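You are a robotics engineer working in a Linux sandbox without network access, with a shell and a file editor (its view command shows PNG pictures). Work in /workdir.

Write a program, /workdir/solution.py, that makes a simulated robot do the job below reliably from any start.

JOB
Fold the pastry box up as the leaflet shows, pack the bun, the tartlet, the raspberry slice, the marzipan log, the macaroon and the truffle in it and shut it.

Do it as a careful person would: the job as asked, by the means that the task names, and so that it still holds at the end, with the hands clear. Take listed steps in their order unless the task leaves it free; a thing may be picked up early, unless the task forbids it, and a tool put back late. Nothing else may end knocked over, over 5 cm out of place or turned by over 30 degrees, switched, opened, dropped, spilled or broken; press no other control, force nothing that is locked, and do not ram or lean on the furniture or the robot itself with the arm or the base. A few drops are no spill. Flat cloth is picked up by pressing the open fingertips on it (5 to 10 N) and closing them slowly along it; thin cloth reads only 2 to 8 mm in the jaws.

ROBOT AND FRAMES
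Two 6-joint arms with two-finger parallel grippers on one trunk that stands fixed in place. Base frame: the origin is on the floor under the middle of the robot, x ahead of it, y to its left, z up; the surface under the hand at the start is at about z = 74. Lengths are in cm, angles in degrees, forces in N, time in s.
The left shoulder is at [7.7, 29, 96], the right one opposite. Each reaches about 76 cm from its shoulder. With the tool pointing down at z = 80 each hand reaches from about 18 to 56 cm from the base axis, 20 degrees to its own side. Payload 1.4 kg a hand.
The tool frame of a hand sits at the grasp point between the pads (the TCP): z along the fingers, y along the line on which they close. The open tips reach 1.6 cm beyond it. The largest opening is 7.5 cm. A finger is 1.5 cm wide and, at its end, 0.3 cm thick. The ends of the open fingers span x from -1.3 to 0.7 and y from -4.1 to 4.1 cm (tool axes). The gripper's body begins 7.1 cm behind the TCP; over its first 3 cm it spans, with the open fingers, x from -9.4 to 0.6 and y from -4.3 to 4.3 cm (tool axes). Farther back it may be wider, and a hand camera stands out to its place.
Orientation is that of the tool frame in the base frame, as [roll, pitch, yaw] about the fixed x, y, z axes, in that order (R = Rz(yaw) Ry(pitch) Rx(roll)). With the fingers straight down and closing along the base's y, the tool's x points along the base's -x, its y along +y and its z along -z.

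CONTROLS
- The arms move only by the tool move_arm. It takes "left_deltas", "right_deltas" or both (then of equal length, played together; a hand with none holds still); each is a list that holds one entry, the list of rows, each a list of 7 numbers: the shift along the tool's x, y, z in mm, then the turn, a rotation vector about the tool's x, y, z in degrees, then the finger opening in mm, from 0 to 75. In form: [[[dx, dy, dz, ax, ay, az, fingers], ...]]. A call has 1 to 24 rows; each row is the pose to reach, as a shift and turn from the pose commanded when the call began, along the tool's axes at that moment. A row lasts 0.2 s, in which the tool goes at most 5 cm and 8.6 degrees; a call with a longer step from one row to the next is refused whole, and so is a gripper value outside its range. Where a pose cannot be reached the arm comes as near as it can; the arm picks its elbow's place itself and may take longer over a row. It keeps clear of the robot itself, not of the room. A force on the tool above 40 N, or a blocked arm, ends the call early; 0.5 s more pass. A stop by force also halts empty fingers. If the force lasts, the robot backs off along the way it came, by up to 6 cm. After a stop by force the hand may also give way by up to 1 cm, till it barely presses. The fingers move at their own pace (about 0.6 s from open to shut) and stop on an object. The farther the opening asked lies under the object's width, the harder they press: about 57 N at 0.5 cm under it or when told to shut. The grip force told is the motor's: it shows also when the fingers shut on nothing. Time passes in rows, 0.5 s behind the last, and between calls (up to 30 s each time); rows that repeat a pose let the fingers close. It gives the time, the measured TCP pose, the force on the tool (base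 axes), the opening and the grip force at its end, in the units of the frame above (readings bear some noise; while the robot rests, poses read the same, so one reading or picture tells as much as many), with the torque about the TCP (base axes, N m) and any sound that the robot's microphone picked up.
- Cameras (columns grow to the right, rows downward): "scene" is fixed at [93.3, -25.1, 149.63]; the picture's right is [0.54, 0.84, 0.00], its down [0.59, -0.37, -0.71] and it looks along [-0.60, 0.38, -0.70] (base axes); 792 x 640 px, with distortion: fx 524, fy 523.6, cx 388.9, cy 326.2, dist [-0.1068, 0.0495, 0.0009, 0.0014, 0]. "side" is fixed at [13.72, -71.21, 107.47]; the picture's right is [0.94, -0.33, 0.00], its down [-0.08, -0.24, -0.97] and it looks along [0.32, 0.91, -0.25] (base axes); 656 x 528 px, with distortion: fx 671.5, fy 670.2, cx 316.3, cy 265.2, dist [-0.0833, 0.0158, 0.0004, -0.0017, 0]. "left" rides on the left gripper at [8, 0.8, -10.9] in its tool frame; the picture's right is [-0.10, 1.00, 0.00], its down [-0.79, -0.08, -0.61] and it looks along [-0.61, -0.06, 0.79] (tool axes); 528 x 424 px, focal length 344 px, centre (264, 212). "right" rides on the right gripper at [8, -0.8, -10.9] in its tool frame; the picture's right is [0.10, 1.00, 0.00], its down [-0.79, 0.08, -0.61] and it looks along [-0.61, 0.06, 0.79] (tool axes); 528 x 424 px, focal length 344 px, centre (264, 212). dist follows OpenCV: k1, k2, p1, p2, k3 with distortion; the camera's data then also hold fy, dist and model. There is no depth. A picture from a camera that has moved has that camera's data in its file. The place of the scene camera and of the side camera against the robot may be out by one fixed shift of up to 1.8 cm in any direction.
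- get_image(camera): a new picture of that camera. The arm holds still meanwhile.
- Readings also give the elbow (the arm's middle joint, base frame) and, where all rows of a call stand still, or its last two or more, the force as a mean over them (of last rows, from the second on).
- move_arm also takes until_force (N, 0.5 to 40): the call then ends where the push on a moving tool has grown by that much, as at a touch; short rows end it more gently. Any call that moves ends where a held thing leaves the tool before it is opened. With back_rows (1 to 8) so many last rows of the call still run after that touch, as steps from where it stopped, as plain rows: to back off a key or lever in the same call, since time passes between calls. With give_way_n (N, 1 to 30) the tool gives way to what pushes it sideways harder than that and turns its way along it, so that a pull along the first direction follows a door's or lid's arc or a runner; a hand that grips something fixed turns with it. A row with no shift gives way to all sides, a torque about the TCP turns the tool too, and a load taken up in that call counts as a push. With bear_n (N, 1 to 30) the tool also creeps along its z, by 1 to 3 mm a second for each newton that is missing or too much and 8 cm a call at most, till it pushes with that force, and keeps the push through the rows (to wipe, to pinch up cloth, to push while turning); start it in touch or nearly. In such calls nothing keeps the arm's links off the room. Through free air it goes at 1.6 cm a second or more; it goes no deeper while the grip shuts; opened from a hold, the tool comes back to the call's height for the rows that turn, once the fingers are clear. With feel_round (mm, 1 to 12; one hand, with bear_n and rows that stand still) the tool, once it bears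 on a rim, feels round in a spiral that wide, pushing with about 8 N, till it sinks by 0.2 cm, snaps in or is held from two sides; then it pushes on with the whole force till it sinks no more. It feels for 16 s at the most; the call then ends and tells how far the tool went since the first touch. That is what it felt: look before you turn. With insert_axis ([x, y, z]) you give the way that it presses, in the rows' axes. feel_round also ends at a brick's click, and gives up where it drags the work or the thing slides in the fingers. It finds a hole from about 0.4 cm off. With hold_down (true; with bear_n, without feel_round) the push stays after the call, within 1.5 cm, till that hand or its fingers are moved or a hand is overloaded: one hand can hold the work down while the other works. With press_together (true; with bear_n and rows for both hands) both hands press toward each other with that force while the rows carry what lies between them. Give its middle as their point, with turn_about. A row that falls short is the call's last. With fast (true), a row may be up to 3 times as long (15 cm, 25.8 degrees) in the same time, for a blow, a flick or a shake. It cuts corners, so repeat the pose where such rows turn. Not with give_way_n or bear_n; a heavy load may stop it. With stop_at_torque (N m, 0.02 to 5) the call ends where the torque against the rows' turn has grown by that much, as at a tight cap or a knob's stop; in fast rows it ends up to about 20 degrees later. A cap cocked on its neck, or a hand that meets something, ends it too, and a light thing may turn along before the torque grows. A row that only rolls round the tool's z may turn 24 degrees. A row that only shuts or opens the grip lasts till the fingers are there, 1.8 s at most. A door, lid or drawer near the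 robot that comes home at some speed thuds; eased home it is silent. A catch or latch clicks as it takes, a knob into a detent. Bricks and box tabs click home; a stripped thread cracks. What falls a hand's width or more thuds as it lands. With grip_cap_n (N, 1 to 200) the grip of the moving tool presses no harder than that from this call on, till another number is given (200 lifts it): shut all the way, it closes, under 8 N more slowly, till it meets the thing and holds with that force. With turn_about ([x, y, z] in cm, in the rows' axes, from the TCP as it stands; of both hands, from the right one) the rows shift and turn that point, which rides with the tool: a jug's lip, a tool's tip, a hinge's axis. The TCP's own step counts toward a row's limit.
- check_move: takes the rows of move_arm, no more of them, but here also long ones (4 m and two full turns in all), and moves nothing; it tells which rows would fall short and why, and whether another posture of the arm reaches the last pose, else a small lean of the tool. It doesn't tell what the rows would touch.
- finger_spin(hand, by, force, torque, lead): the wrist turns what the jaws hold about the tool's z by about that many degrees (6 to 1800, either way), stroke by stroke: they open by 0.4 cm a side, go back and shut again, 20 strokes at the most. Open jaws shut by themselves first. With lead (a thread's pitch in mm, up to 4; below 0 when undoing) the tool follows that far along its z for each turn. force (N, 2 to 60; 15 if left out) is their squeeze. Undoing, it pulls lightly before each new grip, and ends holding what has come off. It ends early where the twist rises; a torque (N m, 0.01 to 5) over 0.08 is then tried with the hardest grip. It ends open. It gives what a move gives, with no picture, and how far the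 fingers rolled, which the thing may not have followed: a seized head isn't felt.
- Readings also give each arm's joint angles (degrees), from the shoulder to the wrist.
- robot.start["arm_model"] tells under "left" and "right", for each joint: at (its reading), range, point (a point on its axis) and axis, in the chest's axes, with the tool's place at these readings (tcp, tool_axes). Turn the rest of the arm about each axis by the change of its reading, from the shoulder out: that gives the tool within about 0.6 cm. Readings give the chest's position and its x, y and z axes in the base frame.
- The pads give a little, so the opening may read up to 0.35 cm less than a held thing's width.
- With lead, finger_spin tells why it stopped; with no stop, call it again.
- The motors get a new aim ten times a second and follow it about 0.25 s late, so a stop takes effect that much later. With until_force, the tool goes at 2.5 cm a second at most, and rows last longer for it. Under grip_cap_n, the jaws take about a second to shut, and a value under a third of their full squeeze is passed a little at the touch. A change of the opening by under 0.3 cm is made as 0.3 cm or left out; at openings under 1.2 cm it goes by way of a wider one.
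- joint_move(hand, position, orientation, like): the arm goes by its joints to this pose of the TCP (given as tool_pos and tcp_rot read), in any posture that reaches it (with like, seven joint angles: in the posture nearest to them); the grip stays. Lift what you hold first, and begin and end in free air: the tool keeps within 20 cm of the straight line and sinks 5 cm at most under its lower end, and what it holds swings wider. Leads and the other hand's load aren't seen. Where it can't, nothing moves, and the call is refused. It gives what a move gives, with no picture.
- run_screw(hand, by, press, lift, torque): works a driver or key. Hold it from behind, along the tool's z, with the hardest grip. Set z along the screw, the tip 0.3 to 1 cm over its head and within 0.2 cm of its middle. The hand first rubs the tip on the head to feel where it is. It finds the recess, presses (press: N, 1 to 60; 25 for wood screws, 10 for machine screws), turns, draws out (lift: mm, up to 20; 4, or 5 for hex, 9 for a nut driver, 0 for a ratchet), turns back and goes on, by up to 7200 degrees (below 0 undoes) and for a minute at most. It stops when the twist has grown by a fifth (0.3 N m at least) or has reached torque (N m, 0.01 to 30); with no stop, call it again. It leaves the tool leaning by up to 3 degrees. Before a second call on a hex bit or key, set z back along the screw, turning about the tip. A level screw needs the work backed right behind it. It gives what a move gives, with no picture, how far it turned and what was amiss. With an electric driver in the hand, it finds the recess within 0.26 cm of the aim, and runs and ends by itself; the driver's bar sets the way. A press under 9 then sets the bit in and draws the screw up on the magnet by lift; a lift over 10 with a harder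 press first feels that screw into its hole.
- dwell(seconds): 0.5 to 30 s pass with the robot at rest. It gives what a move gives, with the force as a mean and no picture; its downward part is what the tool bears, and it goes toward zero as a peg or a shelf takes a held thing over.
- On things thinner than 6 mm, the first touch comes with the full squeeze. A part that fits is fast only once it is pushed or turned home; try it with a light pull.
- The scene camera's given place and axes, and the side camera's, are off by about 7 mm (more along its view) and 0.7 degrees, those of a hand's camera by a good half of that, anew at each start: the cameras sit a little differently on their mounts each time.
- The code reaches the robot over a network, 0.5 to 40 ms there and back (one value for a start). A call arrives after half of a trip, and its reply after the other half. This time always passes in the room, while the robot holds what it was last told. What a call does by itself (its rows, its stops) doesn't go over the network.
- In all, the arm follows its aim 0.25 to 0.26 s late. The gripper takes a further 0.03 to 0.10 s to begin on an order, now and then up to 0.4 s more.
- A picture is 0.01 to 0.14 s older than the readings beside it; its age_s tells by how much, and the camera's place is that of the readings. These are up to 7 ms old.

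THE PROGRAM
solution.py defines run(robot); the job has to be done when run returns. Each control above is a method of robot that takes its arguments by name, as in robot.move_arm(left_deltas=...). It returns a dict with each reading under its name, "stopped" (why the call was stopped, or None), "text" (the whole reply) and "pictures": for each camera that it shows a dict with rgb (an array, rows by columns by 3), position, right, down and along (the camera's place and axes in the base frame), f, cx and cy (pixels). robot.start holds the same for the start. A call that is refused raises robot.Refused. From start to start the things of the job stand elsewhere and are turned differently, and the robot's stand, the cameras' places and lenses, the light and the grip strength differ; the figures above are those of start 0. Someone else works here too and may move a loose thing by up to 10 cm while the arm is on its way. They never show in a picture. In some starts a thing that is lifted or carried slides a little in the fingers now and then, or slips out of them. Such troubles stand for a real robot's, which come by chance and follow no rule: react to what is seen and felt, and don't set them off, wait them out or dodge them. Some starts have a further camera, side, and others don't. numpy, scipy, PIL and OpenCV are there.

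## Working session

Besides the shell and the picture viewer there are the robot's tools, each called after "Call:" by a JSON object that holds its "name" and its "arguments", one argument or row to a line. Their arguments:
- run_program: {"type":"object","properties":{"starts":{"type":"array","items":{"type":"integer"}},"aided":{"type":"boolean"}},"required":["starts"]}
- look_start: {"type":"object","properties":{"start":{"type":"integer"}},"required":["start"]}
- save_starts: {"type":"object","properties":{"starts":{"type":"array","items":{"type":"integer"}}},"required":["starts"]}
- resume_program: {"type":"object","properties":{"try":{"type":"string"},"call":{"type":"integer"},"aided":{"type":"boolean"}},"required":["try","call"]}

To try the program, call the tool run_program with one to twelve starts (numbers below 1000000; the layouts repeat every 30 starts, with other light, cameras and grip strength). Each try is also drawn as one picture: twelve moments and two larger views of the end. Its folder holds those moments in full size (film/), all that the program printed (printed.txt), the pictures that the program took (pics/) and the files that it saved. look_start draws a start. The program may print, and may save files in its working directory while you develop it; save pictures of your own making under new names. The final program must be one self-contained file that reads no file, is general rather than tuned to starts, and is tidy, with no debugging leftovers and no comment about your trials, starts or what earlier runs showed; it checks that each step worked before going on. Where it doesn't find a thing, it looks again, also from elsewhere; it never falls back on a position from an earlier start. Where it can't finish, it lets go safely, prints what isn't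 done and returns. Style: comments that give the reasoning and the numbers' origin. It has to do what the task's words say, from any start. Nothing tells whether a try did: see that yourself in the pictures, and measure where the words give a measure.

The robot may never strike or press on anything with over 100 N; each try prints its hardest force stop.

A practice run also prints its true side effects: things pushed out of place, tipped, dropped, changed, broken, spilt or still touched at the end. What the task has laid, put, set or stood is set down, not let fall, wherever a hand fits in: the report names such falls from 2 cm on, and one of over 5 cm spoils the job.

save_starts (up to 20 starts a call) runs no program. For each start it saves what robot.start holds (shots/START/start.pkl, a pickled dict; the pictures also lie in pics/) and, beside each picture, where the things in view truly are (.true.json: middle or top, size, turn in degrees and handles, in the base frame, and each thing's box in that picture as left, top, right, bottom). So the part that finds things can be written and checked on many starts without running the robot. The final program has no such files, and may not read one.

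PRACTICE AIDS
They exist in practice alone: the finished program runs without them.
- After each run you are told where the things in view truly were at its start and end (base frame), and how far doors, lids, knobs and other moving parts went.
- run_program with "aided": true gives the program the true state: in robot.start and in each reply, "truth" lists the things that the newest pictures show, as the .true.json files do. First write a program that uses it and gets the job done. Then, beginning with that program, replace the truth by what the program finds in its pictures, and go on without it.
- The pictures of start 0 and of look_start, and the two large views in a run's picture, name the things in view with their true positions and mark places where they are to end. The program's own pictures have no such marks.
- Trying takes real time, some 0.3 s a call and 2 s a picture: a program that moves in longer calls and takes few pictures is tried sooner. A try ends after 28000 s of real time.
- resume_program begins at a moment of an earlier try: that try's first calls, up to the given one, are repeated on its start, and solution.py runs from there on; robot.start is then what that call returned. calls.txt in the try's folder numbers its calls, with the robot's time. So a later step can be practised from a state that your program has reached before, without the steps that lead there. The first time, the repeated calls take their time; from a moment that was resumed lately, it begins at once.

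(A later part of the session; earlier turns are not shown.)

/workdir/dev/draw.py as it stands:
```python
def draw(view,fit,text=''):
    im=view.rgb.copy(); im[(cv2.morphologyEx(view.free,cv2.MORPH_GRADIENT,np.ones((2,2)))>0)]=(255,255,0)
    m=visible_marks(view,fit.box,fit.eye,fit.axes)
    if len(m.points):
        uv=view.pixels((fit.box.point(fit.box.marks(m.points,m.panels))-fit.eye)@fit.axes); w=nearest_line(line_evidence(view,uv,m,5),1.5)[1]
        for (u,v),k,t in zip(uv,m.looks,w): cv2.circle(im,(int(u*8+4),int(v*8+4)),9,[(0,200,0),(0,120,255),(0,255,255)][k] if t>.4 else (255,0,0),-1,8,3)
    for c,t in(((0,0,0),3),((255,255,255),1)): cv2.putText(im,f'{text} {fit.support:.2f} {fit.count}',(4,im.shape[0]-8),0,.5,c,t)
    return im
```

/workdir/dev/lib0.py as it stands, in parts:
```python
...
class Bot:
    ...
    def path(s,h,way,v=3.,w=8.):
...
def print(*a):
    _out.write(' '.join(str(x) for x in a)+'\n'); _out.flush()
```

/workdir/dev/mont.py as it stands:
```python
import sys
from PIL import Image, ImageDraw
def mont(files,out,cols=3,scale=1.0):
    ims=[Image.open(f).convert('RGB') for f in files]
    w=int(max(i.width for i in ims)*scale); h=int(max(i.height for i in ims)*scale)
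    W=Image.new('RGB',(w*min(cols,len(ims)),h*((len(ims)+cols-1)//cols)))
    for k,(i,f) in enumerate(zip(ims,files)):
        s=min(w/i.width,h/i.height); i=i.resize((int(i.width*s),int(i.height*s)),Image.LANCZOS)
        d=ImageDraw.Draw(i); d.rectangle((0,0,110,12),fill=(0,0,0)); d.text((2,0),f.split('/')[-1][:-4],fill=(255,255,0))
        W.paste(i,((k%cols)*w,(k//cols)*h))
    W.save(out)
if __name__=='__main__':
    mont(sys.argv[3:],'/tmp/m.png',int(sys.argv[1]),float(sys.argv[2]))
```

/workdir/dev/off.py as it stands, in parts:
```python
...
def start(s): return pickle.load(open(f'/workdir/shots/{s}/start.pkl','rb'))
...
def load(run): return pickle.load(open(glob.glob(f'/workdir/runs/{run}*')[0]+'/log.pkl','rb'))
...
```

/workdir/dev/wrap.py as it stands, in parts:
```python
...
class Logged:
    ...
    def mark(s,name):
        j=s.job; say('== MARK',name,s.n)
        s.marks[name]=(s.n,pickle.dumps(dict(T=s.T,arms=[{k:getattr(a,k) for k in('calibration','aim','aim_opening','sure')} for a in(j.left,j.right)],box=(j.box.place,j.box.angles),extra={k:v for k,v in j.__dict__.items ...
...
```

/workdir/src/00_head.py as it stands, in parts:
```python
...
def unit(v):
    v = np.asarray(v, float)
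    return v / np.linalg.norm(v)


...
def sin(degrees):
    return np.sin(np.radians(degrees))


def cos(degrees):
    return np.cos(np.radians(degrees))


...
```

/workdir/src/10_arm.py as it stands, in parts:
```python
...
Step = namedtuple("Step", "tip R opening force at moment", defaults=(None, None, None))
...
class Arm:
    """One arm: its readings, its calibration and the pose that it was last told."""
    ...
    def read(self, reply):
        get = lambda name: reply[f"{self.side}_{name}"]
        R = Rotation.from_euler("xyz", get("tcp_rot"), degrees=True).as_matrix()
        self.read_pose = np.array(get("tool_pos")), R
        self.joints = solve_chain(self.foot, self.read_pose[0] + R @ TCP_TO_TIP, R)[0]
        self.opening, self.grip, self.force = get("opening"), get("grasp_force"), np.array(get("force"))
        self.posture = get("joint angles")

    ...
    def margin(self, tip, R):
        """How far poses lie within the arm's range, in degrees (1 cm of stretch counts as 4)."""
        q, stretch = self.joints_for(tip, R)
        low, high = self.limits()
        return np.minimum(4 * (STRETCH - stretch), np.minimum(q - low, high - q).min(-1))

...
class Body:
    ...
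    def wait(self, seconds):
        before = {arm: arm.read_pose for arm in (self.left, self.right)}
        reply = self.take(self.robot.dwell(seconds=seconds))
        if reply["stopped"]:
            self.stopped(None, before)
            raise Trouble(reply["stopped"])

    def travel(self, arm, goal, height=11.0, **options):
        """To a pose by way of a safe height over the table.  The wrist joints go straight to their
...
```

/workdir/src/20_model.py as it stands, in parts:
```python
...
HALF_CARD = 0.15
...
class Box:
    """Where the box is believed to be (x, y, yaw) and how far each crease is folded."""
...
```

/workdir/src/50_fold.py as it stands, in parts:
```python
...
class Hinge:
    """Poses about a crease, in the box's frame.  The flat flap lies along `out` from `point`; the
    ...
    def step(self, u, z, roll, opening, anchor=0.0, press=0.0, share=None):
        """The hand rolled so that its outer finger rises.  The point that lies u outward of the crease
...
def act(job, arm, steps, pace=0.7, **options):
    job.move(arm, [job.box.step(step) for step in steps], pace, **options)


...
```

```bash
cd /workdir; cat src/50_fold.py
```

```text
# ----------------------------------------------------------------------------------------- folding

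FREE_GRIP = 200                  # the cap that lifts the cap


def sink(press):
    """How far below the surface the tips read under a press: the pads and the links give."""
    return 0.2 + 0.022 * press


class Hinge:
    """Poses about a crease, in the box's frame.  The flat flap lies along `out` from `point`; the
    hand closes across the crease, with its outer finger on the flap's side."""

    def __init__(self, point, out, flip, knuckle=0.0):
        self.point, self.out, self.flip = np.array(point, float), np.array(out, float), flip
        self.knuckle = knuckle                            # the strip between two creases that fold as one
        self.axis = np.cross(self.out, UP)

    def step(self, u, z, roll, opening, anchor=0.0, press=0.0, share=None):
        """The hand rolled so that its outer finger rises.  The point that lies u outward of the crease
        and z above it is the inner tip (anchor -1), the outer one (1) or between; `share` says the same
        of where the hand presses down."""
        R = turn(self.axis, roll) @ pointing_down(self.flip * self.out)
        half = self.flip * R[:, 1] * opening / 2
        tip = self.point + u * self.out + z * UP - anchor * half
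        return Step(tip, R, opening, -press * UP, tip + (anchor if share is None else share) * half * (1 + 0.4 / max(opening, 2)))

    def gripping(self, angle, opening, depth=1.3, press=0.0):
        """The hand lined up with the flap at this angle, its tips `depth` from the crease."""
        return self.step(*self.reach(angle, depth), angle - 90, opening, press=press)._replace(at=self.point)

    def reach(self, angle, depth):
        """How far outward and up the flap is, `depth` along it."""
        rest = depth - self.knuckle
        return rest * cos(angle) + self.knuckle * cos(angle / 2), rest * sin(angle) + self.knuckle * sin(angle / 2)


def act(job, arm, steps, pace=0.7, **options):
    job.move(arm, [job.box.step(step) for step in steps], pace, **options)


def approach(job, arm, step, **options):
    job.travel(arm, job.box.step(step), **options)
    job.settle(arm, job.box.step(step))


def pinch_step(hinge, angle, inside, roll, opening, share=-1.0, inward=6):
    """The inner tip presses on the base.  Its friction and the arm's inward push bear the squeeze, until
    the flap is steep enough (35 degrees) to stop that tip in the corner."""
    flat = np.clip((35 - angle - 1.3 * roll) / 10, 0, 1)
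    press = 17 + 5 * flat
    step = hinge.step(-inside, HALF_CARD - sink(press) + 0.3 * sin(max(roll, 0)), roll, opening, -1, press, share)
    return step._replace(force=step.force - inward * flat * hinge.out)


def pinch_up(job, arm, hinge, length, angle, top=32, inside=0.7, slack=0.8, squeeze=12):
    """Lifts a flap that lies on the table.  The inner tip holds the blank down just inside the crease,
    the outer one squeezes on the flap's edge, and the hand rolls about the inner one.  Tells the last
    roll at which the flap was held."""
    def feasible(roll):
        step = job.box.step(pinch_step(hinge, angle, inside, roll, length + inside))
        return arm.strain(step) < 0.9 and arm.margin(step.tip, step.R) > 3

    top = next((roll - 2 for roll in range(12, top + 1, 2) if not feasible(roll)), top)
    level = -2.3                                          # the inner tip stands on card, the outer on the table
    landing, snug, shut = max(7.5 - length * cos(angle) - 0.7, inside), min(length + inside, 7.5), length - slack
    approach(job, arm, hinge.step(-landing, 1.2, level, 7.5, -1), grip_cap_n=FREE_GRIP)
    act(job, arm, [hinge.step(-landing, 0, level, 7.5, -1), pinch_step(hinge, 0, landing, level, 7.5, -0.65, 0)], 0.2)
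    act(job, arm, [pinch_step(hinge, 0, inside, -3, snug, -0.65, 0)] * 3)
    act(job, arm, [pinch_step(hinge, 0, inside, -3, snug, -0.65)._replace(opening=shut)] * 4, 0.3, grip_cap_n=12)
    held = 0
    for roll in np.linspace(0, top, int(top / 12) + 2)[1:]:
        inside = max(arm.opening - length, 0)
        act(job, arm, [pinch_step(hinge, angle, inside, roll, arm.opening)._replace(opening=shut)], 0.15, grip_cap_n=squeeze)
        if arm.grip < 2 and angle < 20:
            break
        job.wait(5 if roll == top else 1.5)               # the crease takes a set in about 2 s
        held = roll
    # The press goes first: opening under it would wedge the inner tip into the table.
    act(job, arm, [hinge.step(-inside, 0.1, roll, arm.opening, -1)._replace(opening=shut)], 0.4)
    act(job, arm, [hinge.step(-inside - 0.3, 0.8, roll, 6.5, -1), hinge.step(-2, 2, 0, 7.5, -1)], grip_cap_n=FREE_GRIP)
    return held


def overfold(job, arm, hinge, length, angle, top, hold=8, least=1.2):
    """Takes a raised flap by its faces and folds it far past its aim, since it springs back by 40 %.
    Pressing down at the crease keeps the rest of the box from tipping up."""
    within = lambda step: arm.margin(*job.box.step(step)[:2]) > 3
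    lean = next((a for a in np.arange(np.clip(70 - angle, 0, 25), 0, -2) if within(hinge.step(length, 3, -a, 5, 1))), 0)
    # The outer tip goes as far under the flap as the table lets it.
    u, z = hinge.reach(angle, length)
    overlap = min(z / cos(lean) - 0.1, length - least)
    u, z = u - overlap * sin(lean), z - overlap * cos(lean) - 0.2
    opening = min(overlap * np.tan(np.radians(abs(90 - lean - angle))) + 2.6, 7)
    outside = lambda gap, back: hinge.step(u + gap + back * sin(lean), z + back * cos(lean), -lean, opening, 1)
    approach(job, arm, outside(0.9, overlap + 1))
    act(job, arm, [outside(0.9, 0), outside(0, 0)], 0.3)
    # The shutting fingers draw the flap into line with them, and the blank slides to suit.
    shift = u - z * np.tan(np.radians(lean)) - opening / 2 / cos(lean)
    job.box.place[:2] += (job.box.R @ hinge.out)[:2] * shift
    depth = length - overlap
    start = (z + opening / 2 * sin(lean)) / cos(lean)
    act(job, arm, [hinge.gripping(90 - lean, 0, start)] * 2 + [hinge.gripping(90 - lean, 0, depth)] * 3)
    if overlap < 2:
        top, hold = min(top, 105), 3                      # too little in hand for the full fold
    top = next(a for a in range(top, 60, -1) if within(hinge.gripping(a, 0, depth)))
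    act(job, arm, [hinge.gripping(a, 0, depth, press=6) for a in np.linspace(90 - lean, top, 6)], 0.5)
    job.wait(hold)
    rest = 0.62 * (top - 6)
    act(job, arm, [hinge.gripping(a, 0, depth, press=3) for a in np.linspace(top, rest + 10, 4)]
        + [hinge.gripping(rest + 10, 4, depth)] * 2 + [hinge.gripping(rest + 10, 4, length + 1.5), hinge.gripping(90, 4, 8)])


def ear_step(sx, sy, flip, angle, z, opening, loaded=False):
    corner, along = np.array([9.15 * sx, 7.82 * sy, 0]), turn(UP, angle * sx * sy) @ (sy * Y)
    R = pointing_down(flip * np.cross(UP, along))
    tip = corner + along * (2.2 if flip > 0 else 4.6) + z * UP
    return Step(tip, R, opening, -3 * UP, corner, 0.6 * sy * X) if loaded else Step(tip, R, opening)


def fold_ear(job, arm, sx, sy, flip, top=142, hold=8):
    pose = lambda *a: ear_step(sx, sy, flip, *a)
    approach(job, arm, pose(0, 7, 3))
    act(job, arm, [pose(0, 1.1, 3)] + [pose(0, 1.1, 0)] * 3)
    act(job, arm, [pose(a, 1.1, 0, True) for a in np.linspace(0, top, 22)])
    job.wait(hold)
    rest = 0.62 * (top - 6)
    act(job, arm, [pose(a, 1.1, 0, True) for a in np.linspace(top, rest, 8)] + [pose(rest, 1.1, 2)] * 3 + [pose(rest, 9, 2)])


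def slide(job, arm, hinge, places):
    """Takes the box by a standing side wall and slides it through the places."""
    approach(job, arm, hinge.gripping(90, 4, 8))
    act(job, arm, [hinge.gripping(90, 4, 1.6)] + [hinge.gripping(90, 0, 1.6)] * 3)
    steps, last = [], job.box.place
    for place in places:
        count = int(max(np.linalg.norm((place - last)[:2]) / 1.5, abs(place[2] - last[2]) / 4)) + 1
        steps += [Box(last + (place - last) * k / count).step(hinge.gripping(90, 0, 1.6)) for k in range(1, count + 1)]
        last = place
    job.move(arm, steps)
    job.box.place = last
    act(job, arm, [hinge.gripping(90, 3, 1.6)] * 2 + [hinge.gripping(90, 3, 9)])


def way(angle):
    """The direction of a front panel that is folded this far from flat."""
    return np.array([0, -cos(angle), sin(angle)])


def scoop_step(flip, y, z, lean, opening, inward=0.0, down=0.0):
    step = Hinge((0, 0, 0), -Y, flip).step(-y, z, -lean, opening, 1, 0, 0)
    return step._replace(force=inward * Y - down * UP)


def tuck(top, inner, z, inward, down):
    """The outer tip at height z on the upright front wall, the inner one 2.9 cm along the inner wall."""
    _, y, height = 0.68 * way(90 + top) + 2.9 * way(90 + top + inner) + HALF_CARD * way(top + inner) + [0, 0.15, 4.81 - z]
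    return -8.3, z, np.degrees(np.arctan2(height, y)), np.hypot(height, y), inward, down


def hold_step(z, press=0.0):
    return Hinge((-2, 0, 0), -Y, -1).step(-2.5, z, 28, 0, 0, press)


def hold_base(job):
    approach(job, job.left, hold_step(2))
    act(job, job.left, [hold_step(0.2), hold_step(HALF_CARD - sink(12), 12)], 0.3)


def raise_front(job, flip, top=58):
    right, hook = job.right, job.box.angles["wall top"] + job.box.angles["inner wall"]

    def pose(front, angle, opening, depth=2.6, force=0.0):
        step = Hinge(-8.15 * Y + 4.81 * way(front), -Y, flip).gripping(angle, opening, depth)
        return step._replace(force=force * way(front + 90), at=step.tip)

    front = job.box.angles["front wall"]
    approach(job, right, pose(front, front + hook, 4, 7))
    act(job, right, [pose(front, front + hook, 4)] + [pose(front, front + hook, 0)] * 4)
    for a in np.linspace(front, top, 6):
        act(job, right, [pose(a, min(a + hook, 90), 0, force=4)], 0.4)
    job.wait(5)
    rest = 0.62 * (top - 6)
    act(job, right, [pose(rest, 90, 0)] + [pose(rest, 90, 4)] * 2 + [pose(rest, 85, 4, 7)])


def scoop(job, flip):
    left, right = job.left, job.right
    pose = lambda *a: scoop_step(flip, *a)
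    between = lambda a, b: [pose(*p) for p in np.linspace(a, b, 6)[1:]]
    top = job.box.angles["wall top"]
    landing = tuck(top - 12, 0, 3.4, 6, 0)

    def under(front, push):
        """The outer tip 1.3 cm below the wall's top edge, whichever of the two touches first."""
        _, y, z = -8.15 * Y + 4.81 * way(front) + HALF_CARD * way(front - 90) - 1.3 * way(max(front, 50))
        return y, z, np.interp(front, (50, 90), (40, landing[2])), 7.5, push * sin(front), -push * cos(front)

    front = job.box.angles["front wall"]
    y, z = under(front, 0)[:2]
    act(job, right, [pose(-17, 9, 20, 7.5), pose(y - 4, z + 2, 40, 7.5), pose(y - 2, z - 0.3, 40, 7.5)])
    act(job, right, [pose(y, z - 0.2, 40, 7.5)], 0.2)
    for a in np.linspace(front, 90, 5)[1:]:
        act(job, right, [pose(*under(a, 5))], 0.15)
    path = [under(90, 5), landing, tuck(90, 0, 3.0, 4, 4), tuck(90, 30, 2.5, 2, 9), tuck(90, 60, 2.1, 0, 9), tuck(90, 80, 1.9, 0, 7)]
    for a, b in zip(path, path[1:]):
        act(job, right, between(a, b), 0.3)
        job.robot.get_image(camera="right")
    squeeze = lambda z, down: pose(-8.3, z, 0, 1.0, 0, down)._replace(opening=0)
    act(job, right, [squeeze(1.9, 7)] * 6)
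    act(job, right, [squeeze(1.9, 15)] * 4, 0.2)
    act(job, right, [pose(-9, 1.9, 0, 2.4)] * 3)
    act(job, right, [pose(-9.5, 1.9, 0, 6)] * 3 + [pose(-9.5, 8, 0, 6)], 0.4)
    act(job, left, [hold_step(2), hold_step(10)._replace(tip=np.array([-2, 10, 12]))])
```

```bash
cd /workdir; cat dev/build.py dev/wrap.py dev/xlib.py dev/x3.py
```

```text
import sys,glob,pickle,base64
src=''.join(open(f).read() for f in sorted(glob.glob('/workdir/src/*.py')))
res=None
if len(sys.argv)>2:
    d=glob.glob(f'/workdir/runs/{sys.argv[2]}*')[0]; n,b=pickle.load(open(d+'/marks.pkl','rb'))[sys.argv[3]]; res=(n,base64.b64encode(b).decode()); print('resume',d.split('/')[-1],n)
code=src+open('/workdir/dev/wrap.py').read()+open('/workdir/dev/xlib.py').read()+f'\nRESUME={res!r}\n'+open(f'/workdir/dev/{sys.argv[1]}.py').read()
compile(code,'s','exec'); open('/workdir/solution.py','w').write(code)

# ================= dev only =================
import pickle, base64, time, traceback
np.set_printoptions(precision=2, suppress=True, linewidth=200)
_out=open('out.txt','w')
def say(*a):
    _out.write(' '.join(str(x) for x in a)+'\n'); _out.flush()
SHORT={'front wall':'F','wall top':'T','inner wall':'I','back wall':'B','lid':'L','lid flap':'LF','right side':'rS','left side':'lS','right front ear':'rFE','left front ear':'lFE','right back ear':'rBE','left back ear':'lBE','right lid wing':'rW','left lid wing':'lW'}
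class Logged:
    def __init__(s,robot,n0=0):
        s.r=robot; s.start=robot.start; s.Refused=robot.Refused; s.n=n0; s.log=[]; s.T={}; s.shown={}; s.job=None; s.marks={}; s.verbose=True; s.see(robot.start)
    def see(s,rep):
        t=rep.get('truth') or []
        for x in (t if isinstance(t,list) else t['things']): s.T[x['name']]=x
    def __getattr__(s,name):
        def call(**k):
            rep=getattr(s.r,name)(**k); s.n+=1; s.see(rep); j=s.job
            st=None if j is None or getattr(j,'box',None) is None else dict(place=j.box.place.copy(),angles=dict(j.box.angles),cal=[j.left.calibration.copy(),j.right.calibration.copy()])
            s.log.append((s.n,name,k,dict(rep),st,dict(s.T)))
            if name!='get_image':
                odd=[l for l in rep['text'].split('\n') if l and not l.startswith(('t:','left_','right_','chest','left joints allow','right joints allow','stops so far'))]
                if odd: say('   NOTE',s.n,odd)
                if s.verbose and j is not None and getattr(j,'box',None) is not None:
                    if name=='move_arm': s.sides=[h for h in('left','right') if h+'_deltas' in k]
                    for h in getattr(s,'sides',['left']):
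                        arm=getattr(j,h); arm.read(rep); s.line(arm,rep)
            return rep
        return call
    def box(s):
        t=s.T['pastry box']; b=Box((*t['centre'][:2],t['yaw']))
        for n in NAMES[1:]: b.angles[n]=s.T.get('pastry box '+n,{}).get('now',0.)
        return b
    def line(s,arm,rep):
        b=s.box() if 'pastry box' in s.T else s.job.box; tip,R=arm.pose(); p=(tip-b.origin)@b.R; ch=[]
        if 'pastry box' in s.T:
            for n in NAMES[1:]:
                if abs(b.angles[n]-s.shown.get(n,0))>.7: ch.append(f'{SHORT[n]}={b.angles[n]:.0f}'); s.shown[n]=b.angles[n]
            t=s.T['pastry box']; pl=np.r_[b.place,t['tilt']]
            if np.abs(pl-s.shown.get('pl',0)).max()>.25: ch.append('@%.1f,%.1f,%.1f t%.0f'%tuple(pl)); s.shown['pl']=pl
        z=b.R.T@R[:,2]; f=b.R.T@np.array(rep.get(arm.side+'_mean force',arm.force))
        say(f"{s.n} {arm.side[0]} {p[0]:.1f},{p[1]:.1f},{p[2]:.2f} z{np.degrees(np.arcsin(z[0])):.0f},{np.degrees(np.arcsin(z[1])):.0f} o{arm.opening:.2f} g{arm.grip:.0f} f{f[0]:.0f},{f[1]:.0f},{f[2]:.0f}",*ch)
    def mark(s,name):
        j=s.job; say('== MARK',name,s.n)
        s.marks[name]=(s.n,pickle.dumps(dict(T=s.T,arms=[{k:getattr(a,k) for k in('calibration','aim','aim_opening','sure')} for a in(j.left,j.right)],box=(j.box.place,j.box.angles),extra={k:v for k,v in j.__dict__.items() if k in getattr(j,'KEEP',())})))
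def true_look(job,*a,pic=True):
    if pic: job.robot.get_image(camera='left')
    job.box=job.robot.box()
def true_calibrate(job,arm):
    job.robot.verbose=False; box=job.robot.box(); sights=[]; over=np.array([np.clip(box.place[0],31,45),box.place[1] if arm.side=='left' else min(box.place[1],12),TABLE])
    for step in calibration_steps(arm,over):
        job.travel(arm,step); v=View(job.robot.get_image(camera=arm.side)['pictures'][arm.side],arm); fit=sight_of_blank(v,box,len(sights)>2)
        if fit.support>.7:
            sights.append((v,fit)); arm.calibration,_,m=solve_calibration(arm,sights,box.place,[.01]*3)
    say('cal',arm.side,arm.calibration,m); job.robot.verbose=True
def run(robot):
    r=Logged(robot,RESUME[0] if RESUME else 0); job=(Job if 'Job' in globals() else Body)(r); r.job=job
    if RESUME:
        d=pickle.loads(base64.b64decode(RESUME[1])); r.T={**d['T'],**r.T}
        for a,x in zip((job.left,job.right),d['arms']): a.__dict__.update(x)
        job.box=Box(*d['box']); job.__dict__.update(d['extra'])
    try: main(job)
    except Exception: say(traceback.format_exc()[-900:])
    finally: pickle.dump(r.log,open('log.pkl','wb')); pickle.dump(r.marks,open('marks.pkl','wb'))
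def worst(job,arm,steps): return min(arm.margin(*job.box.step(s)[:2]) for s in steps)
def best_hinge(job,arm,p,u):
    hs=[Hinge(p,u,f) for f in(1,-1)]; sc=[worst(job,arm,[h.step(2,0,0,7.5),h.step(0,0,48,4.5,-1),h.gripping(75,0),h.gripping(141,0)]) for h in hs]
    say('flip',np.round(sc)); return hs[int(np.argmax(sc))]
def rise(job,arm):
    p,R=arm.pose(); job.move(arm,[Step(p+UP,R,arm.aim_opening),Step(p+3*UP,R,7.5)],grip_cap_n=200)
def flap(job,n,p,u,Ln,goal=72,top=141):
    L=job.left; r=job.robot
    say('==',n); h=best_hinge(job,L,p,u)
    for k in range(4):
        if job.box.angles[n]>17: break
        try: pinch_up(job,L,h,Ln,job.box.angles[n])
        except Trouble: rise(job,L)
        true_look(job,pic=False)
    for k in range(3):
        if job.box.angles[n]>goal: break
        overfold(job,L,h,Ln,job.box.angles[n],top); true_look(job)
    r.mark(n); return h
def side(job,n,sx,**k): return flap(job,n,(9.15*sx,0,0),(sx,0,0),4.8,**k)
def to(job,*place,sx=-1):
    v=job.robot.verbose; job.robot.verbose=False
    slide(job,job.left,Hinge((9.15*sx,0,0),(sx,0,0),-sx),[np.array(place,float)]); true_look(job); job.robot.verbose=v; say('slid',job.box.place)
def ears(job):
    L=job.left; r=job.robot
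    for sx,sy in((1,1),(-1,1),(-1,-1),(1,-1)):
        sc=[worst(job,L,[ear_step(sx,sy,f,a,1,0) for a in np.linspace(0,142,12)]) for f in(1,-1)]; say('== ear',sx,sy,np.round(sc))
        fold_ear(job,L,sx,sy,(1,-1)[int(np.argmax(sc))]); true_look(job)
    r.mark('ears')
def begin(job):
    job.box=job.robot.box(); job.travel(job.right,Step(np.array([25,-35,98.]),DOWN,7.5))
    true_calibrate(job,job.left); job.robot.mark('cal')
def back(a): return np.array([0,cos(a),sin(a)])
def hand(d,hint):
    z=unit(d); x=unit(hint-z*(z@hint)); return np.column_stack([x,np.cross(z,x),z])
hold=lambda z,press=0: Hinge((0,0,0),-Y,-1).step(2.5,z,-22,0,0,press)
def push(b,l,elev,s=10,gap=0):
    p=8.15*Y+4.8*back(b)+s*back(b+l)+(HALF_CARD+.2+gap)*back(b+l-90)
    return Step(p,hand(-back(elev)+.55*X,-X),0)
def ear2(sx, sy, flip, angle, z, opening, at):
    corner, along = np.array([9.15 * sx, 7.82 * sy, 0]), turn(UP, angle * sx * sy) @ (sy * Y)
    return Step(corner + along * at + z * UP, pointing_down(flip * np.cross(UP, along)), opening)
def main(job):
    L=job.left; R=job.right; r=job.robot; true_look(job); r.verbose=False
    approach(job,R,hold(2)); act(job,R,[hold(.2),hold(HALF_CARD-sink(15),15)],0.3)
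    for sx,n in((1,'right back ear'),(-1,'left back ear')):
        a0=job.box.angles[n]
        sc=[worst(job,L,[ear2(sx,1,f,a,2.5,0,3.4) for a in np.linspace(a0,152,12)]) for f in(1,-1)]; say(n,sc); f=1 if sc[0]>3 else -1
        p=lambda a,z,o: ear2(sx,1,f,a,z,o,3.4 if f>0 else 4.8)
        approach(job,L,p(a0,7,3)); act(job,L,[p(a0,2.6,3)]+[p(a0,2.6,0)]*4+[p(x,2.6,0) for x in np.linspace(a0,153,10)])
        job.wait(8)
        act(job,L,[p(x,2.6,0) for x in np.linspace(153,92,7)]+[p(92,2.6,2.5)]*3+[p(92,9,2.5)]); true_look(job)
    r.mark('ears2'); r.verbose=True
    def grip(b,ang,o,d=2.0): return Hinge(8.15*Y+20.15*back(b),Y,1).gripping(ang,o,d)
    approach(job,L,grip(0,82,4,6)); act(job,L,[grip(0,82,4)]+[grip(0,82,0)]*4)
    for b0,b1 in ((0,25),(25,50),(50,65)): act(job,L,[grip(b,min(82+b,138),0) for b in np.linspace(b0,b1,5)],0.5)
    job.wait(5)
    act(job,L,[grip(b,min(82+b,138),0) for b in np.linspace(65,37,6)]+[grip(37,119,4)]*2+[grip(37,119,4,7)]); r.get_image(camera='left'); job.wait(.5); r.mark('lifted')
    say('m',[worst(job,L,[s]) for s in(push(37,0,25,gap=3),push(92,0,35),push(92,90,65))])
    far=push(37,0,25)._replace(tip=np.array([0,30,19.]))
    job.travel(L,job.box.step(far),height=20)
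    act(job,L,[far._replace(tip=np.array([0,29,10.])),push(37,0,25,gap=2)])
    for b0,b1 in ((37,65),(65,92)): act(job,L,[push(b,0,25+(b-37)*.2) for b in np.linspace(b0,b1,5)],0.3)
    job.wait(4); r.get_image(camera='scene'); r.mark('up')
```

View /workdir/start0/pics/000_scene.png

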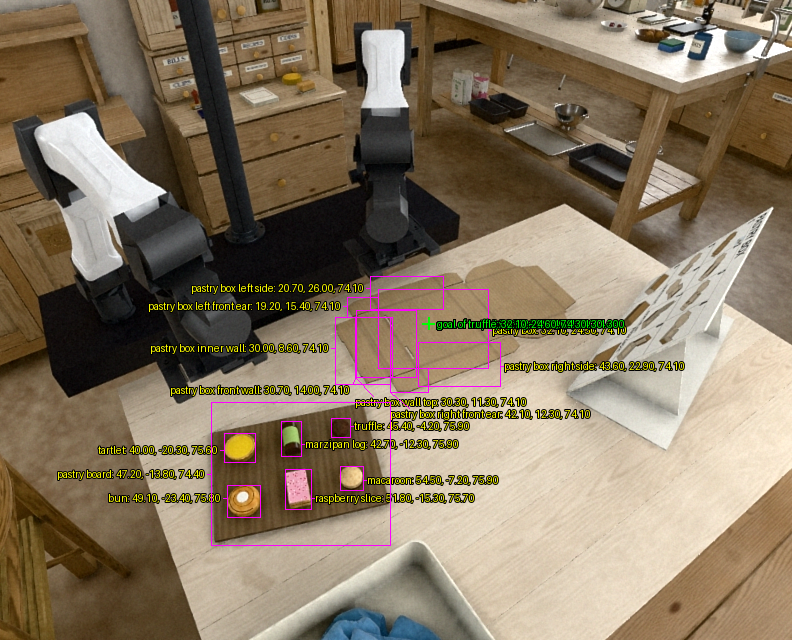

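```bash
cd /workdir; ls runs | tail -8; ls runs/051*; ls runs/051*/pics runs/051*/film; cat runs/051*/out.txt | cut -c1-200; cat dev/x_tuck046.py; cat dev/off.py
```

```text
044_start13
045_start13
046_start13
047_start13
048_start13
049_start13
050_start13
051_start13
calls.txt
film
film.png
log.pkl
marks.pkl
out.txt
pics
printed.txt
solution.py
runs/051_start13/film:
00_982s.png
01_982s.png
02_982s.png
03_1036s.png
04_1036s.png
05_1036s.png
06_1036s.png
07_1036s.png
08_1036s.png
09_1064s.png
10_1064s.png
11_1064s.png

runs/051_start13/pics:
497_left.json
497_left.png
498_left.json
498_left.png
508_left.json
508_left.png
516_left.json
516_left.png
525_left.json
525_left.png
right back ear [np.float64(-63.72327110275265), np.float64(45.895603369723915)]
left back ear [np.float64(33.001525508564036), np.float64(-60.036712677555045)]
== MARK ears2 446
447 l 0.1,29.3,6.53 z0,-7 o4.00 g0 f1,0,2 F=90 T=81 I=98 LF=82 rS=89 rFE=90 rBE=91 rW=83 lS=90 lFE=90 lBE=91 lW=79 @35.2,20.0,0.0 t0
448 l -0.0,29.0,5.87 z-0,-8 o4.00 g0 f2,2,-0
449 l 0.0,28.6,2.26 z0,-8 o0.19 g58 f-1,-0,1
450 l 0.2,25.8,10.11 z0,16 o0.19 g58 f-0,1,-1 L=11 LF=80
451 l 0.4,19.7,16.70 z1,41 o0.19 g58 f4,1,-2 L=13 @35.1,20.1,1.0 t0
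452 l 0.4,15.3,19.32 z1,48 o0.19 g58 f0,2,-0 LF=72
453 l 0.4,15.3,19.34 z1,48 o0.19 g58 f0,2,-1 L=12
454 l 0.4,21.0,18.11 z0,29 o4.00 g0 f4,0,-2 LF=81
456 l 0.4,20.9,18.11 z0,29 o4.00 g0 f0,0,-2
== MARK lifted 456
m [np.float64(12.087379897798792), np.float64(28.33585301820819), np.float64(21.183260442887097)]
457 l 1.8,32.1,19.54 z44,-38 o0.00 g45 f-1,-3,-0 B=18
   NOTE 458 ['left hand out of reach, approached as far as the arm can: row 1 (row 1: joint 4 at its end (1 is at the shoulder); short by 0.1 cm and 4.0 degrees)']
458 l 1.8,31.8,19.37 z43,-39 o0.00 g45 f-2,-6,-1
Traceback (most recent call last):
  File "solution.py", line 978, in run
    try: main(job)
         ~~~~^^^^^
  File "solution.py", line 1042, in main
    job.travel(L,job.box.step(far),height=20)
    ~~~~~~~~~~^^^^^^^^^^^^^^^^^^^^^^^^^^^^^^^
  File "solution.py", line 309, in travel
    self.move(arm, steps + [goal], pace=1, **options)
    ~~~~~~~~~^^^^^^^^^^^^^^^^^^^^^^^^^^^^^^^^^^^^^^^^
  File "solution.py", line 246, in move
    raise Trouble(f"the {arm.side} hand fell short of a pose")
<run_path>.Trouble: the left hand fell short of a pose

def tuck2(top, inner, rho, inward, down, za=2.2):
    _, y, zb = 0.68 * way(90 + top) + rho * way(90 + top + inner) + HALF_CARD * way(top + inner) + [0, 0.15, 4.81]
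    z=min(za,zb)
    return -8.3, z, np.degrees(np.arctan2(zb-z, y)), np.hypot(zb-z, y), inward, down
def main(job):
    L=job.left; R=job.right; r=job.robot
    pose=lambda *a: scoop_step(-1,*a)
    def on(front,push,rad=2.2):
        _,y,z=-8.15*Y+rad*way(front)+HALF_CARD*way(front-90)
        return y,z,np.interp(front,(50,90),(46,58)),7.5,push*sin(front),-push*cos(front)*0.5
    act(job,R,[pose(*on(a,8)) for a in (52,70,90)],0.2)
    P=3.9
    path=[on(90,8),tuck2(50,0,P,8,0),tuck2(90,0,P,8,5),tuck2(90,15,P,8,9),tuck2(75,0,P,8,4),tuck2(90,0,P,8,5),tuck2(90,20,P,8,9),tuck2(90,40,P,6,11),tuck2(90,55,P,4,11),tuck2(90,67,P,3,11)]
    for a,b in zip(path,path[1:]):
        act(job,R,[pose(*p) for p in np.linspace(a,b,6)[1:]],0.3)
    r.mark('low')
    squeeze = lambda z, down: pose(-8.3, z, 0, 1.0, 0, down)._replace(opening=0)
    act(job, R, [squeeze(1.0, 3)] * 6); r.get_image(camera='right')
    act(job, R, [pose(-9, 1.9, 0, 2.4)] * 3)
    act(job, R, [pose(-9.5, 1.9, 0, 6)] * 3 + [pose(-9.5, 8, 0, 6)], 0.4); r.get_image(camera='right'); r.mark('scooped')
# offline: real modules + helpers
import sys,glob,json,pickle,time,os
exec(''.join(open(f).read() for f in sorted(glob.glob('/workdir/src/*.py'))))
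np.set_printoptions(precision=2, suppress=True, linewidth=170)
if os.path.exists('/tmp/m.png'): os.remove('/tmp/m.png')
def start(s): return pickle.load(open(f'/workdir/shots/{s}/start.pkl','rb'))
def truths(s):
    T={}
    for f in glob.glob(f'/workdir/shots/{s}/pics/*.true.json'):
        for t in json.load(open(f))['things']: T[t['name']]=t
    return T
def tile(ims,cols,f=1.,name='/tmp/m.png'):
    H=max(i.shape[0] for i in ims); W=max(i.shape[1] for i in ims); ims=[np.pad(i,((0,H-i.shape[0]),(0,W-i.shape[1]),(0,0))) for i in ims]
    ims=[cv2.resize(i,None,fx=f,fy=f,interpolation=cv2.INTER_AREA) for i in ims]; ims+=[ims[0]*0]*(-len(ims)%cols)
    cv2.imwrite(name,np.vstack([np.hstack(ims[i:i+cols]) for i in range(0,len(ims),cols)])[...,::-1])
exec(open('/workdir/dev/draw.py').read())
def load(run): return pickle.load(open(glob.glob(f'/workdir/runs/{run}*')[0]+'/log.pkl','rb'))
def tbox(T):
    t=T['pastry box']; b=Box((*t['centre'][:2],t['yaw']))
    for n in NAMES[1:]: b.angles[n]=T.get('pastry box '+n,{}).get('now',0.)
    return b
def views(run,cal=None):
    "yield n,camera,view,true box,arm"
    log=load(run); s=int(glob.glob(f'/workdir/runs/{run}*')[0].split('start')[-1])%30; st=start(s); A={h:Arm(h,st) for h in('left','right')}
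    for n,name,k,rep,state,T in log:
        if name=='get_image':
            c=k['camera']; arm=A.get(c)
            if arm: arm.calibration=(state['cal'] if cal is None else log[cal][4]['cal'])[c=='right']
            yield n,c,View(rep['pictures'][c],arm),(tbox(T) if 'pastry box' in T else None),arm
        elif 'left_tool_pos' in rep:
            for a in A.values(): a.read(rep)
```

```bash
cd /workdir; python dev/mont.py 2 1.0 runs/051*/film/08_1036s.png runs/051*/film/11_1064s.png runs/051*/pics/525_left.png runs/051*/pics/516_left.png; python - <<'E'
exec(open('dev/off.py').read().replace("if os.path.exists('/tmp/m.png'): os.remove('/tmp/m.png')",""))
log=load('051')
T=log[-1][-1]
for k,v in T.items(): print(k,{a:b for a,b in v.items() if a not in('name','box')})
E
```

```text
pastry box {'centre': [35.1, 20.1, 74.1], 'size': [18.3, 16.3, 0.3], 'yaw': 1.0, 'tilt': 0, 'foot_top_z': [74.0, 74.3]}
bun {'centre': [53.2, -25.6, 75.8], 'size': [5.0, 5.0, 2.0], 'yaw': 120.0, 'tilt': 0, 'foot_top_z': [74.8, 76.8]}
pastry box inside {'top': [35.1, 20.3, 74.3], 'size': [15.6, 12.6], 'yaw': 1.0}
tartlet {'centre': [48.4, -17.3, 75.6], 'size': [5.0, 5.0, 1.6], 'yaw': 120.0, 'tilt': 0, 'foot_top_z': [74.8, 76.4]}
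raspberry slice {'centre': [60.6, -21.3, 75.7], 'size': [5.4, 3.2, 1.8], 'yaw': 120.0, 'tilt': 0, 'foot_top_z': [74.8, 76.6]}
marzipan log {'centre': [55.7, -13.0, 75.9], 'size': [5.4, 2.6, 2.2], 'yaw': 120.0, 'tilt': 0, 'foot_top_z': [74.8, 77.0]}
macaroon {'centre': [67.9, -17.0, 75.9], 'size': [3.8, 3.8, 2.2], 'yaw': 120.0, 'tilt': 0, 'foot_top_z': [74.8, 77.0]}
truffle {'centre': [63.1, -8.7, 75.9], 'size': [3.3, 3.3, 2.2], 'yaw': 120.0, 'tilt': 0, 'foot_top_z': [74.8, 77.0]}
pastry box left front ear {'centre': [26.2, 13.9, 76.6], 'handles': [[28.5, 13.4, 75.7]], 'moves': 'turns', 'axis': [-0.02, 0.0, 1.0], 'pivot': [23.4, 14.5, 76.6], 'now': 89.6, 'shut_open': [90.0, 0.0]}
pastry box inner wall {'centre': [35.2, 12.7, 76.7], 'handles': [[35.2, 12.7, 75.1]], 'moves': 'turns', 'axis': [-1.0, -0.01, 0.0], 'pivot': [35.2, 12.6, 79.1], 'now': 97.6, 'shut_open': [90.0, 0.0]}
pastry box wall top {'centre': [35.2, 12.3, 79.0], 'moves': 'turns', 'axis': [-1.0, -0.01, 0.0], 'pivot': [35.2, 11.9, 78.9], 'now': 81.4, 'shut_open': [90.0, 0.0]}
pastry box front wall {'centre': [35.2, 12.0, 76.6], 'moves': 'turns', 'axis': [-1.0, -0.01, 0.0], 'pivot': [35.2, 12.0, 74.1], 'now': 89.5, 'shut_open': [90.0, 0.0]}
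pastry box left side {'centre': [26.0, 20.0, 76.6], 'moves': 'turns', 'axis': [-0.01, 1.0, 0.0], 'pivot': [26.0, 20.0, 74.1], 'now': 90.2, 'shut_open': [90.0, 0.0]}
pastry box right front ear {'centre': [42.4, 12.3, 76.6], 'handles': [[40.1, 12.2, 76.2]], 'moves': 'turns', 'axis': [-0.02, 0.0, -1.0], 'pivot': [45.4, 12.3, 76.6], 'now': 89.6, 'shut_open': [90.0, 0.0]}
pastry box left back ear {'centre': [28.6, 27.8, 76.5], 'handles': [[30.6, 27.8, 75.6]], 'moves': 'turns', 'axis': [0.0, 0.0, -1.0], 'pivot': [25.9, 27.9, 76.6], 'now': 90.9, 'shut_open': [90.0, 0.0]}
pastry box right side {'centre': [44.3, 20.3, 76.6], 'moves': 'turns', 'axis': [0.01, -1.0, 0.0], 'pivot': [44.2, 20.3, 74.1], 'now': 88.9, 'shut_open': [90.0, 0.0]}
pastry box back wall {'centre': [35.0, 30.6, 74.9], 'moves': 'turns', 'axis': [1.0, 0.01, 0.0], 'pivot': [35.0, 28.3, 74.1], 'now': 18.2, 'shut_open': [90.0, 0.0]}
pastry box right back ear {'centre': [41.5, 28.0, 76.6], 'handles': [[39.4, 28.0, 76.2]], 'moves': 'turns', 'axis': [0.02, 0.0, 1.0], 'pivot': [44.2, 28.1, 76.6], 'now': 90.6, 'shut_open': [90.0, 0.0]}
pastry box lid {'centre': [34.8, 34.3, 85.0], 'moves': 'turns', 'axis': [1.0, 0.02, 0.0], 'pivot': [34.9, 31.1, 78.0], 'now': 11.8, 'shut_open': [90.0, 0.0]}
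pastry box left lid wing {'centre': [26.0, 40.9, 76.0], 'handles': [[25.7, 42.0, 77.3]], 'moves': 'turns', 'axis': [-0.01, 1.0, 0.0], 'pivot': [26.3, 40.6, 74.1], 'now': 78.8, 'shut_open': [90.0, 0.0]}
pastry box right lid wing {'centre': [43.8, 32.9, 86.0], 'handles': [[44.0, 32.1, 87.6]], 'moves': 'turns', 'axis': [0.01, -0.41, -0.91], 'pivot': [43.5, 34.4, 85.0], 'now': 82.6, 'shut_open': [90.0, 0.0]}
pastry box lid flap {'centre': [34.8, 47.2, 82.1], 'handles': [[34.8, 47.0, 83.3]], 'moves': 'turns', 'axis': [1.0, 0.01, 0.0], 'pivot': [34.8, 47.5, 80.1], 'now': 81.4, 'shut_open': [90.0, 0.0]}
hive roof {'centre': [47.5, 55.0, 52.4], 'size': [26.8, 14.3, 6.2], 'yaw': -90.0, 'tilt': 0, 'foot_top_z': [49.3, 55.5]}
```

View /tmp/m.png

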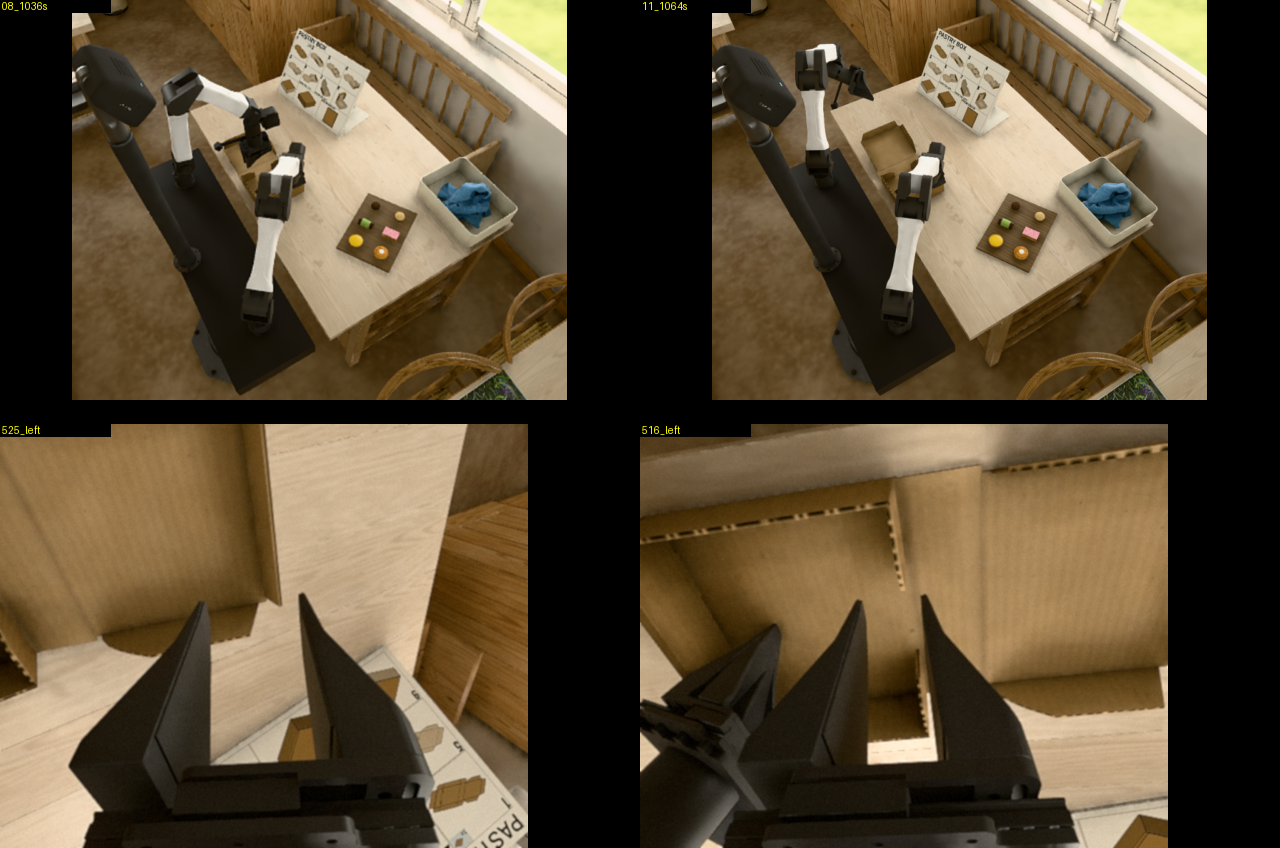

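```bash
cd /workdir; cat > dev/x4.py <<'E'
def back(a): return np.array([0,cos(a),sin(a)])
def hand(d,hint):
    z=unit(d); x=unit(hint-z*(z@hint)); return np.column_stack([x,np.cross(z,x),z])
hold=lambda z,press=0: Hinge((0,0,0),-Y,-1).step(2.5,z,-22,0,0,press)
def push(a,s,e,skew=.4,gap=0,x=0,share=.82):
    b=min(share*a,90)
    off=HALF_CARD+.3+gap+(15.35-s)*np.tan(np.radians(max(e+20-a,0)))
    p=x*X+8.15*Y+4.8*back(b)+s*back(a)+off*back(a-90)
    return Step(p,hand(-back(e)+skew*X,-X),0)
E
cat > /tmp/a.py <<'E'
exec(open('/workdir/dev/off.py').read()); exec(open('/workdir/dev/x4.py').read())
st=start(13); L=Arm('left',st); R=Arm('right',st)
for place in ((35,20,0),(34,19,-10),(33,14,-10),(36,19,-25),(30,19,0)):
  box=Box(place)
  for skew in (0,.3,.55):
    out=[]
    for a,s,e in ((18,13,40),(40,13,40),(65,13,45),(90,12,55),(115,12,60),(58,9,45),(90,9,45),(130,9,55),(160,9,60),(180,9,60)):
        q=box.step(push(a,s,e,skew)); out.append(L.margin(q.tip,q.R))
    q=box.step(push(18,13,40,skew)._replace(tip=np.array([0,31,4.]))); out.append(L.margin(q.tip,q.R))
    q=box.step(push(18,13,70,skew)._replace(tip=np.array([0,31,14.]))); out.append(L.margin(q.tip,q.R))
    print(place,skew,np.round(out))
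E
python /tmp/a.py
```

```text
(35, 20, 0) 0 [ -3.  -6.   1.  15.  26.   9.  16.  34.  46.  53. -23.   4.]
(35, 20, 0) 0.3 [16. 12. 19. 35. 47. 29. 38. 45. 40. 37.  1. 22.]
(35, 20, 0) 0.55 [31. 27. 35. 45. 38. 36. 37. 31. 26. 24. 16. 35.]
(34, 19, -10) 0 [-18. -16.  -7.   9.  21.   1.   9.  29.  41.  48. -32.  -4.]
(34, 19, -10) 0.3 [  5.   3.  12.  29.  42.  20.  29.  50.  43.  40. -15.  16.]
(34, 19, -10) 0.55 [21. 18. 27. 45. 42. 36. 36. 36. 29. 26.  4. 29.]
(33, 14, -10) 0 [ -1.  -4.   2.  16.  27.  11.  18.  36.  47.  54. -18.   5.]
(33, 14, -10) 0.3 [19. 15. 22. 37. 48. 31. 41. 45. 41. 38.  4. 23.]
(33, 14, -10) 0.55 [34. 30. 36. 45. 38. 36. 38. 31. 27. 25. 19. 37.]
(36, 19, -25) 0 [-31. -37. -38.  -6.   9. -30. -10.  15.  28.  35. -47. -22.]
(36, 19, -25) 0.3 [-24. -31.  -8.  15.  30.   0.  12.  37.  52.  54. -33. -15.]
(36, 19, -25) 0.55 [-18.  -8.   9.  31.  46.  17.  29.  45.  43.  40. -22.  10.]
(30, 19, 0) 0 [ 5.  1.  5. 18. 29. 14. 20. 39. 47. 44. -8. 10.]
(30, 19, 0) 0.3 [20. 14. 19. 34. 41. 29. 38. 34. 28. 25.  6. 23.]
(30, 19, 0) 0.55 [31. 25. 31. 36. 29. 37. 33. 21. 16. 12. 17. 34.]
```

```bash
cd /workdir; cat dev/x4.py > dev/x3.py; cat >> dev/x3.py <<'E'
def main(job):
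    L=job.left; R=job.right; r=job.robot; r.get_image(camera='right'); job.box=r.box()
    P=lambda a,s,e,**k: push(a,s,e,.5,**k)
    job.travel(L,job.box.step(P(18,13,70)._replace(tip=np.array([0,31,13.]))),height=14)
    act(job,L,[P(18,13,40)._replace(tip=np.array([0,29,4.])),P(18,13,40,gap=.5)],.5)
    for a0,a1 in ((18,40),(40,65),(65,90),(90,115)):
        act(job,L,[P(a,np.interp(a,(65,90),(13,12)),np.interp(a,(40,115),(40,60))) for a in np.linspace(a0,a1,4)],0.3)
    job.wait(6); r.get_image(camera='scene')
    act(job,L,[P(a,12,np.interp(a,(40,115),(40,60))) for a in np.linspace(115,45,8)]+[P(45,12,40,gap=1)],0.5); job.wait(1); r.get_image(camera='scene'); r.mark('up')
    stop=lambda y,z: Hinge((0,0,0),-Y,-1).step(-y,z,-45,0,0,0)
    act(job,R,[hold(3),hold(8),stop(-11,8),stop(-10,4),stop(-8.6,3.8)],.4); r.get_image(camera='right')
    for a0,a1 in ((55,80),(80,100),(100,120),(120,135),(135,148),(148,158)):
        act(job,L,[P(a,np.interp(a,(55,100),(12,9)),np.interp(a,(55,160),(42,60))) for a in np.linspace(a0,a1,4)],0.25)
    r.get_image(camera='right'); r.get_image(camera='scene'); r.mark('near')
E
python dev/build.py x3 051 lifted
```

```text
resume 051_start13 456
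```

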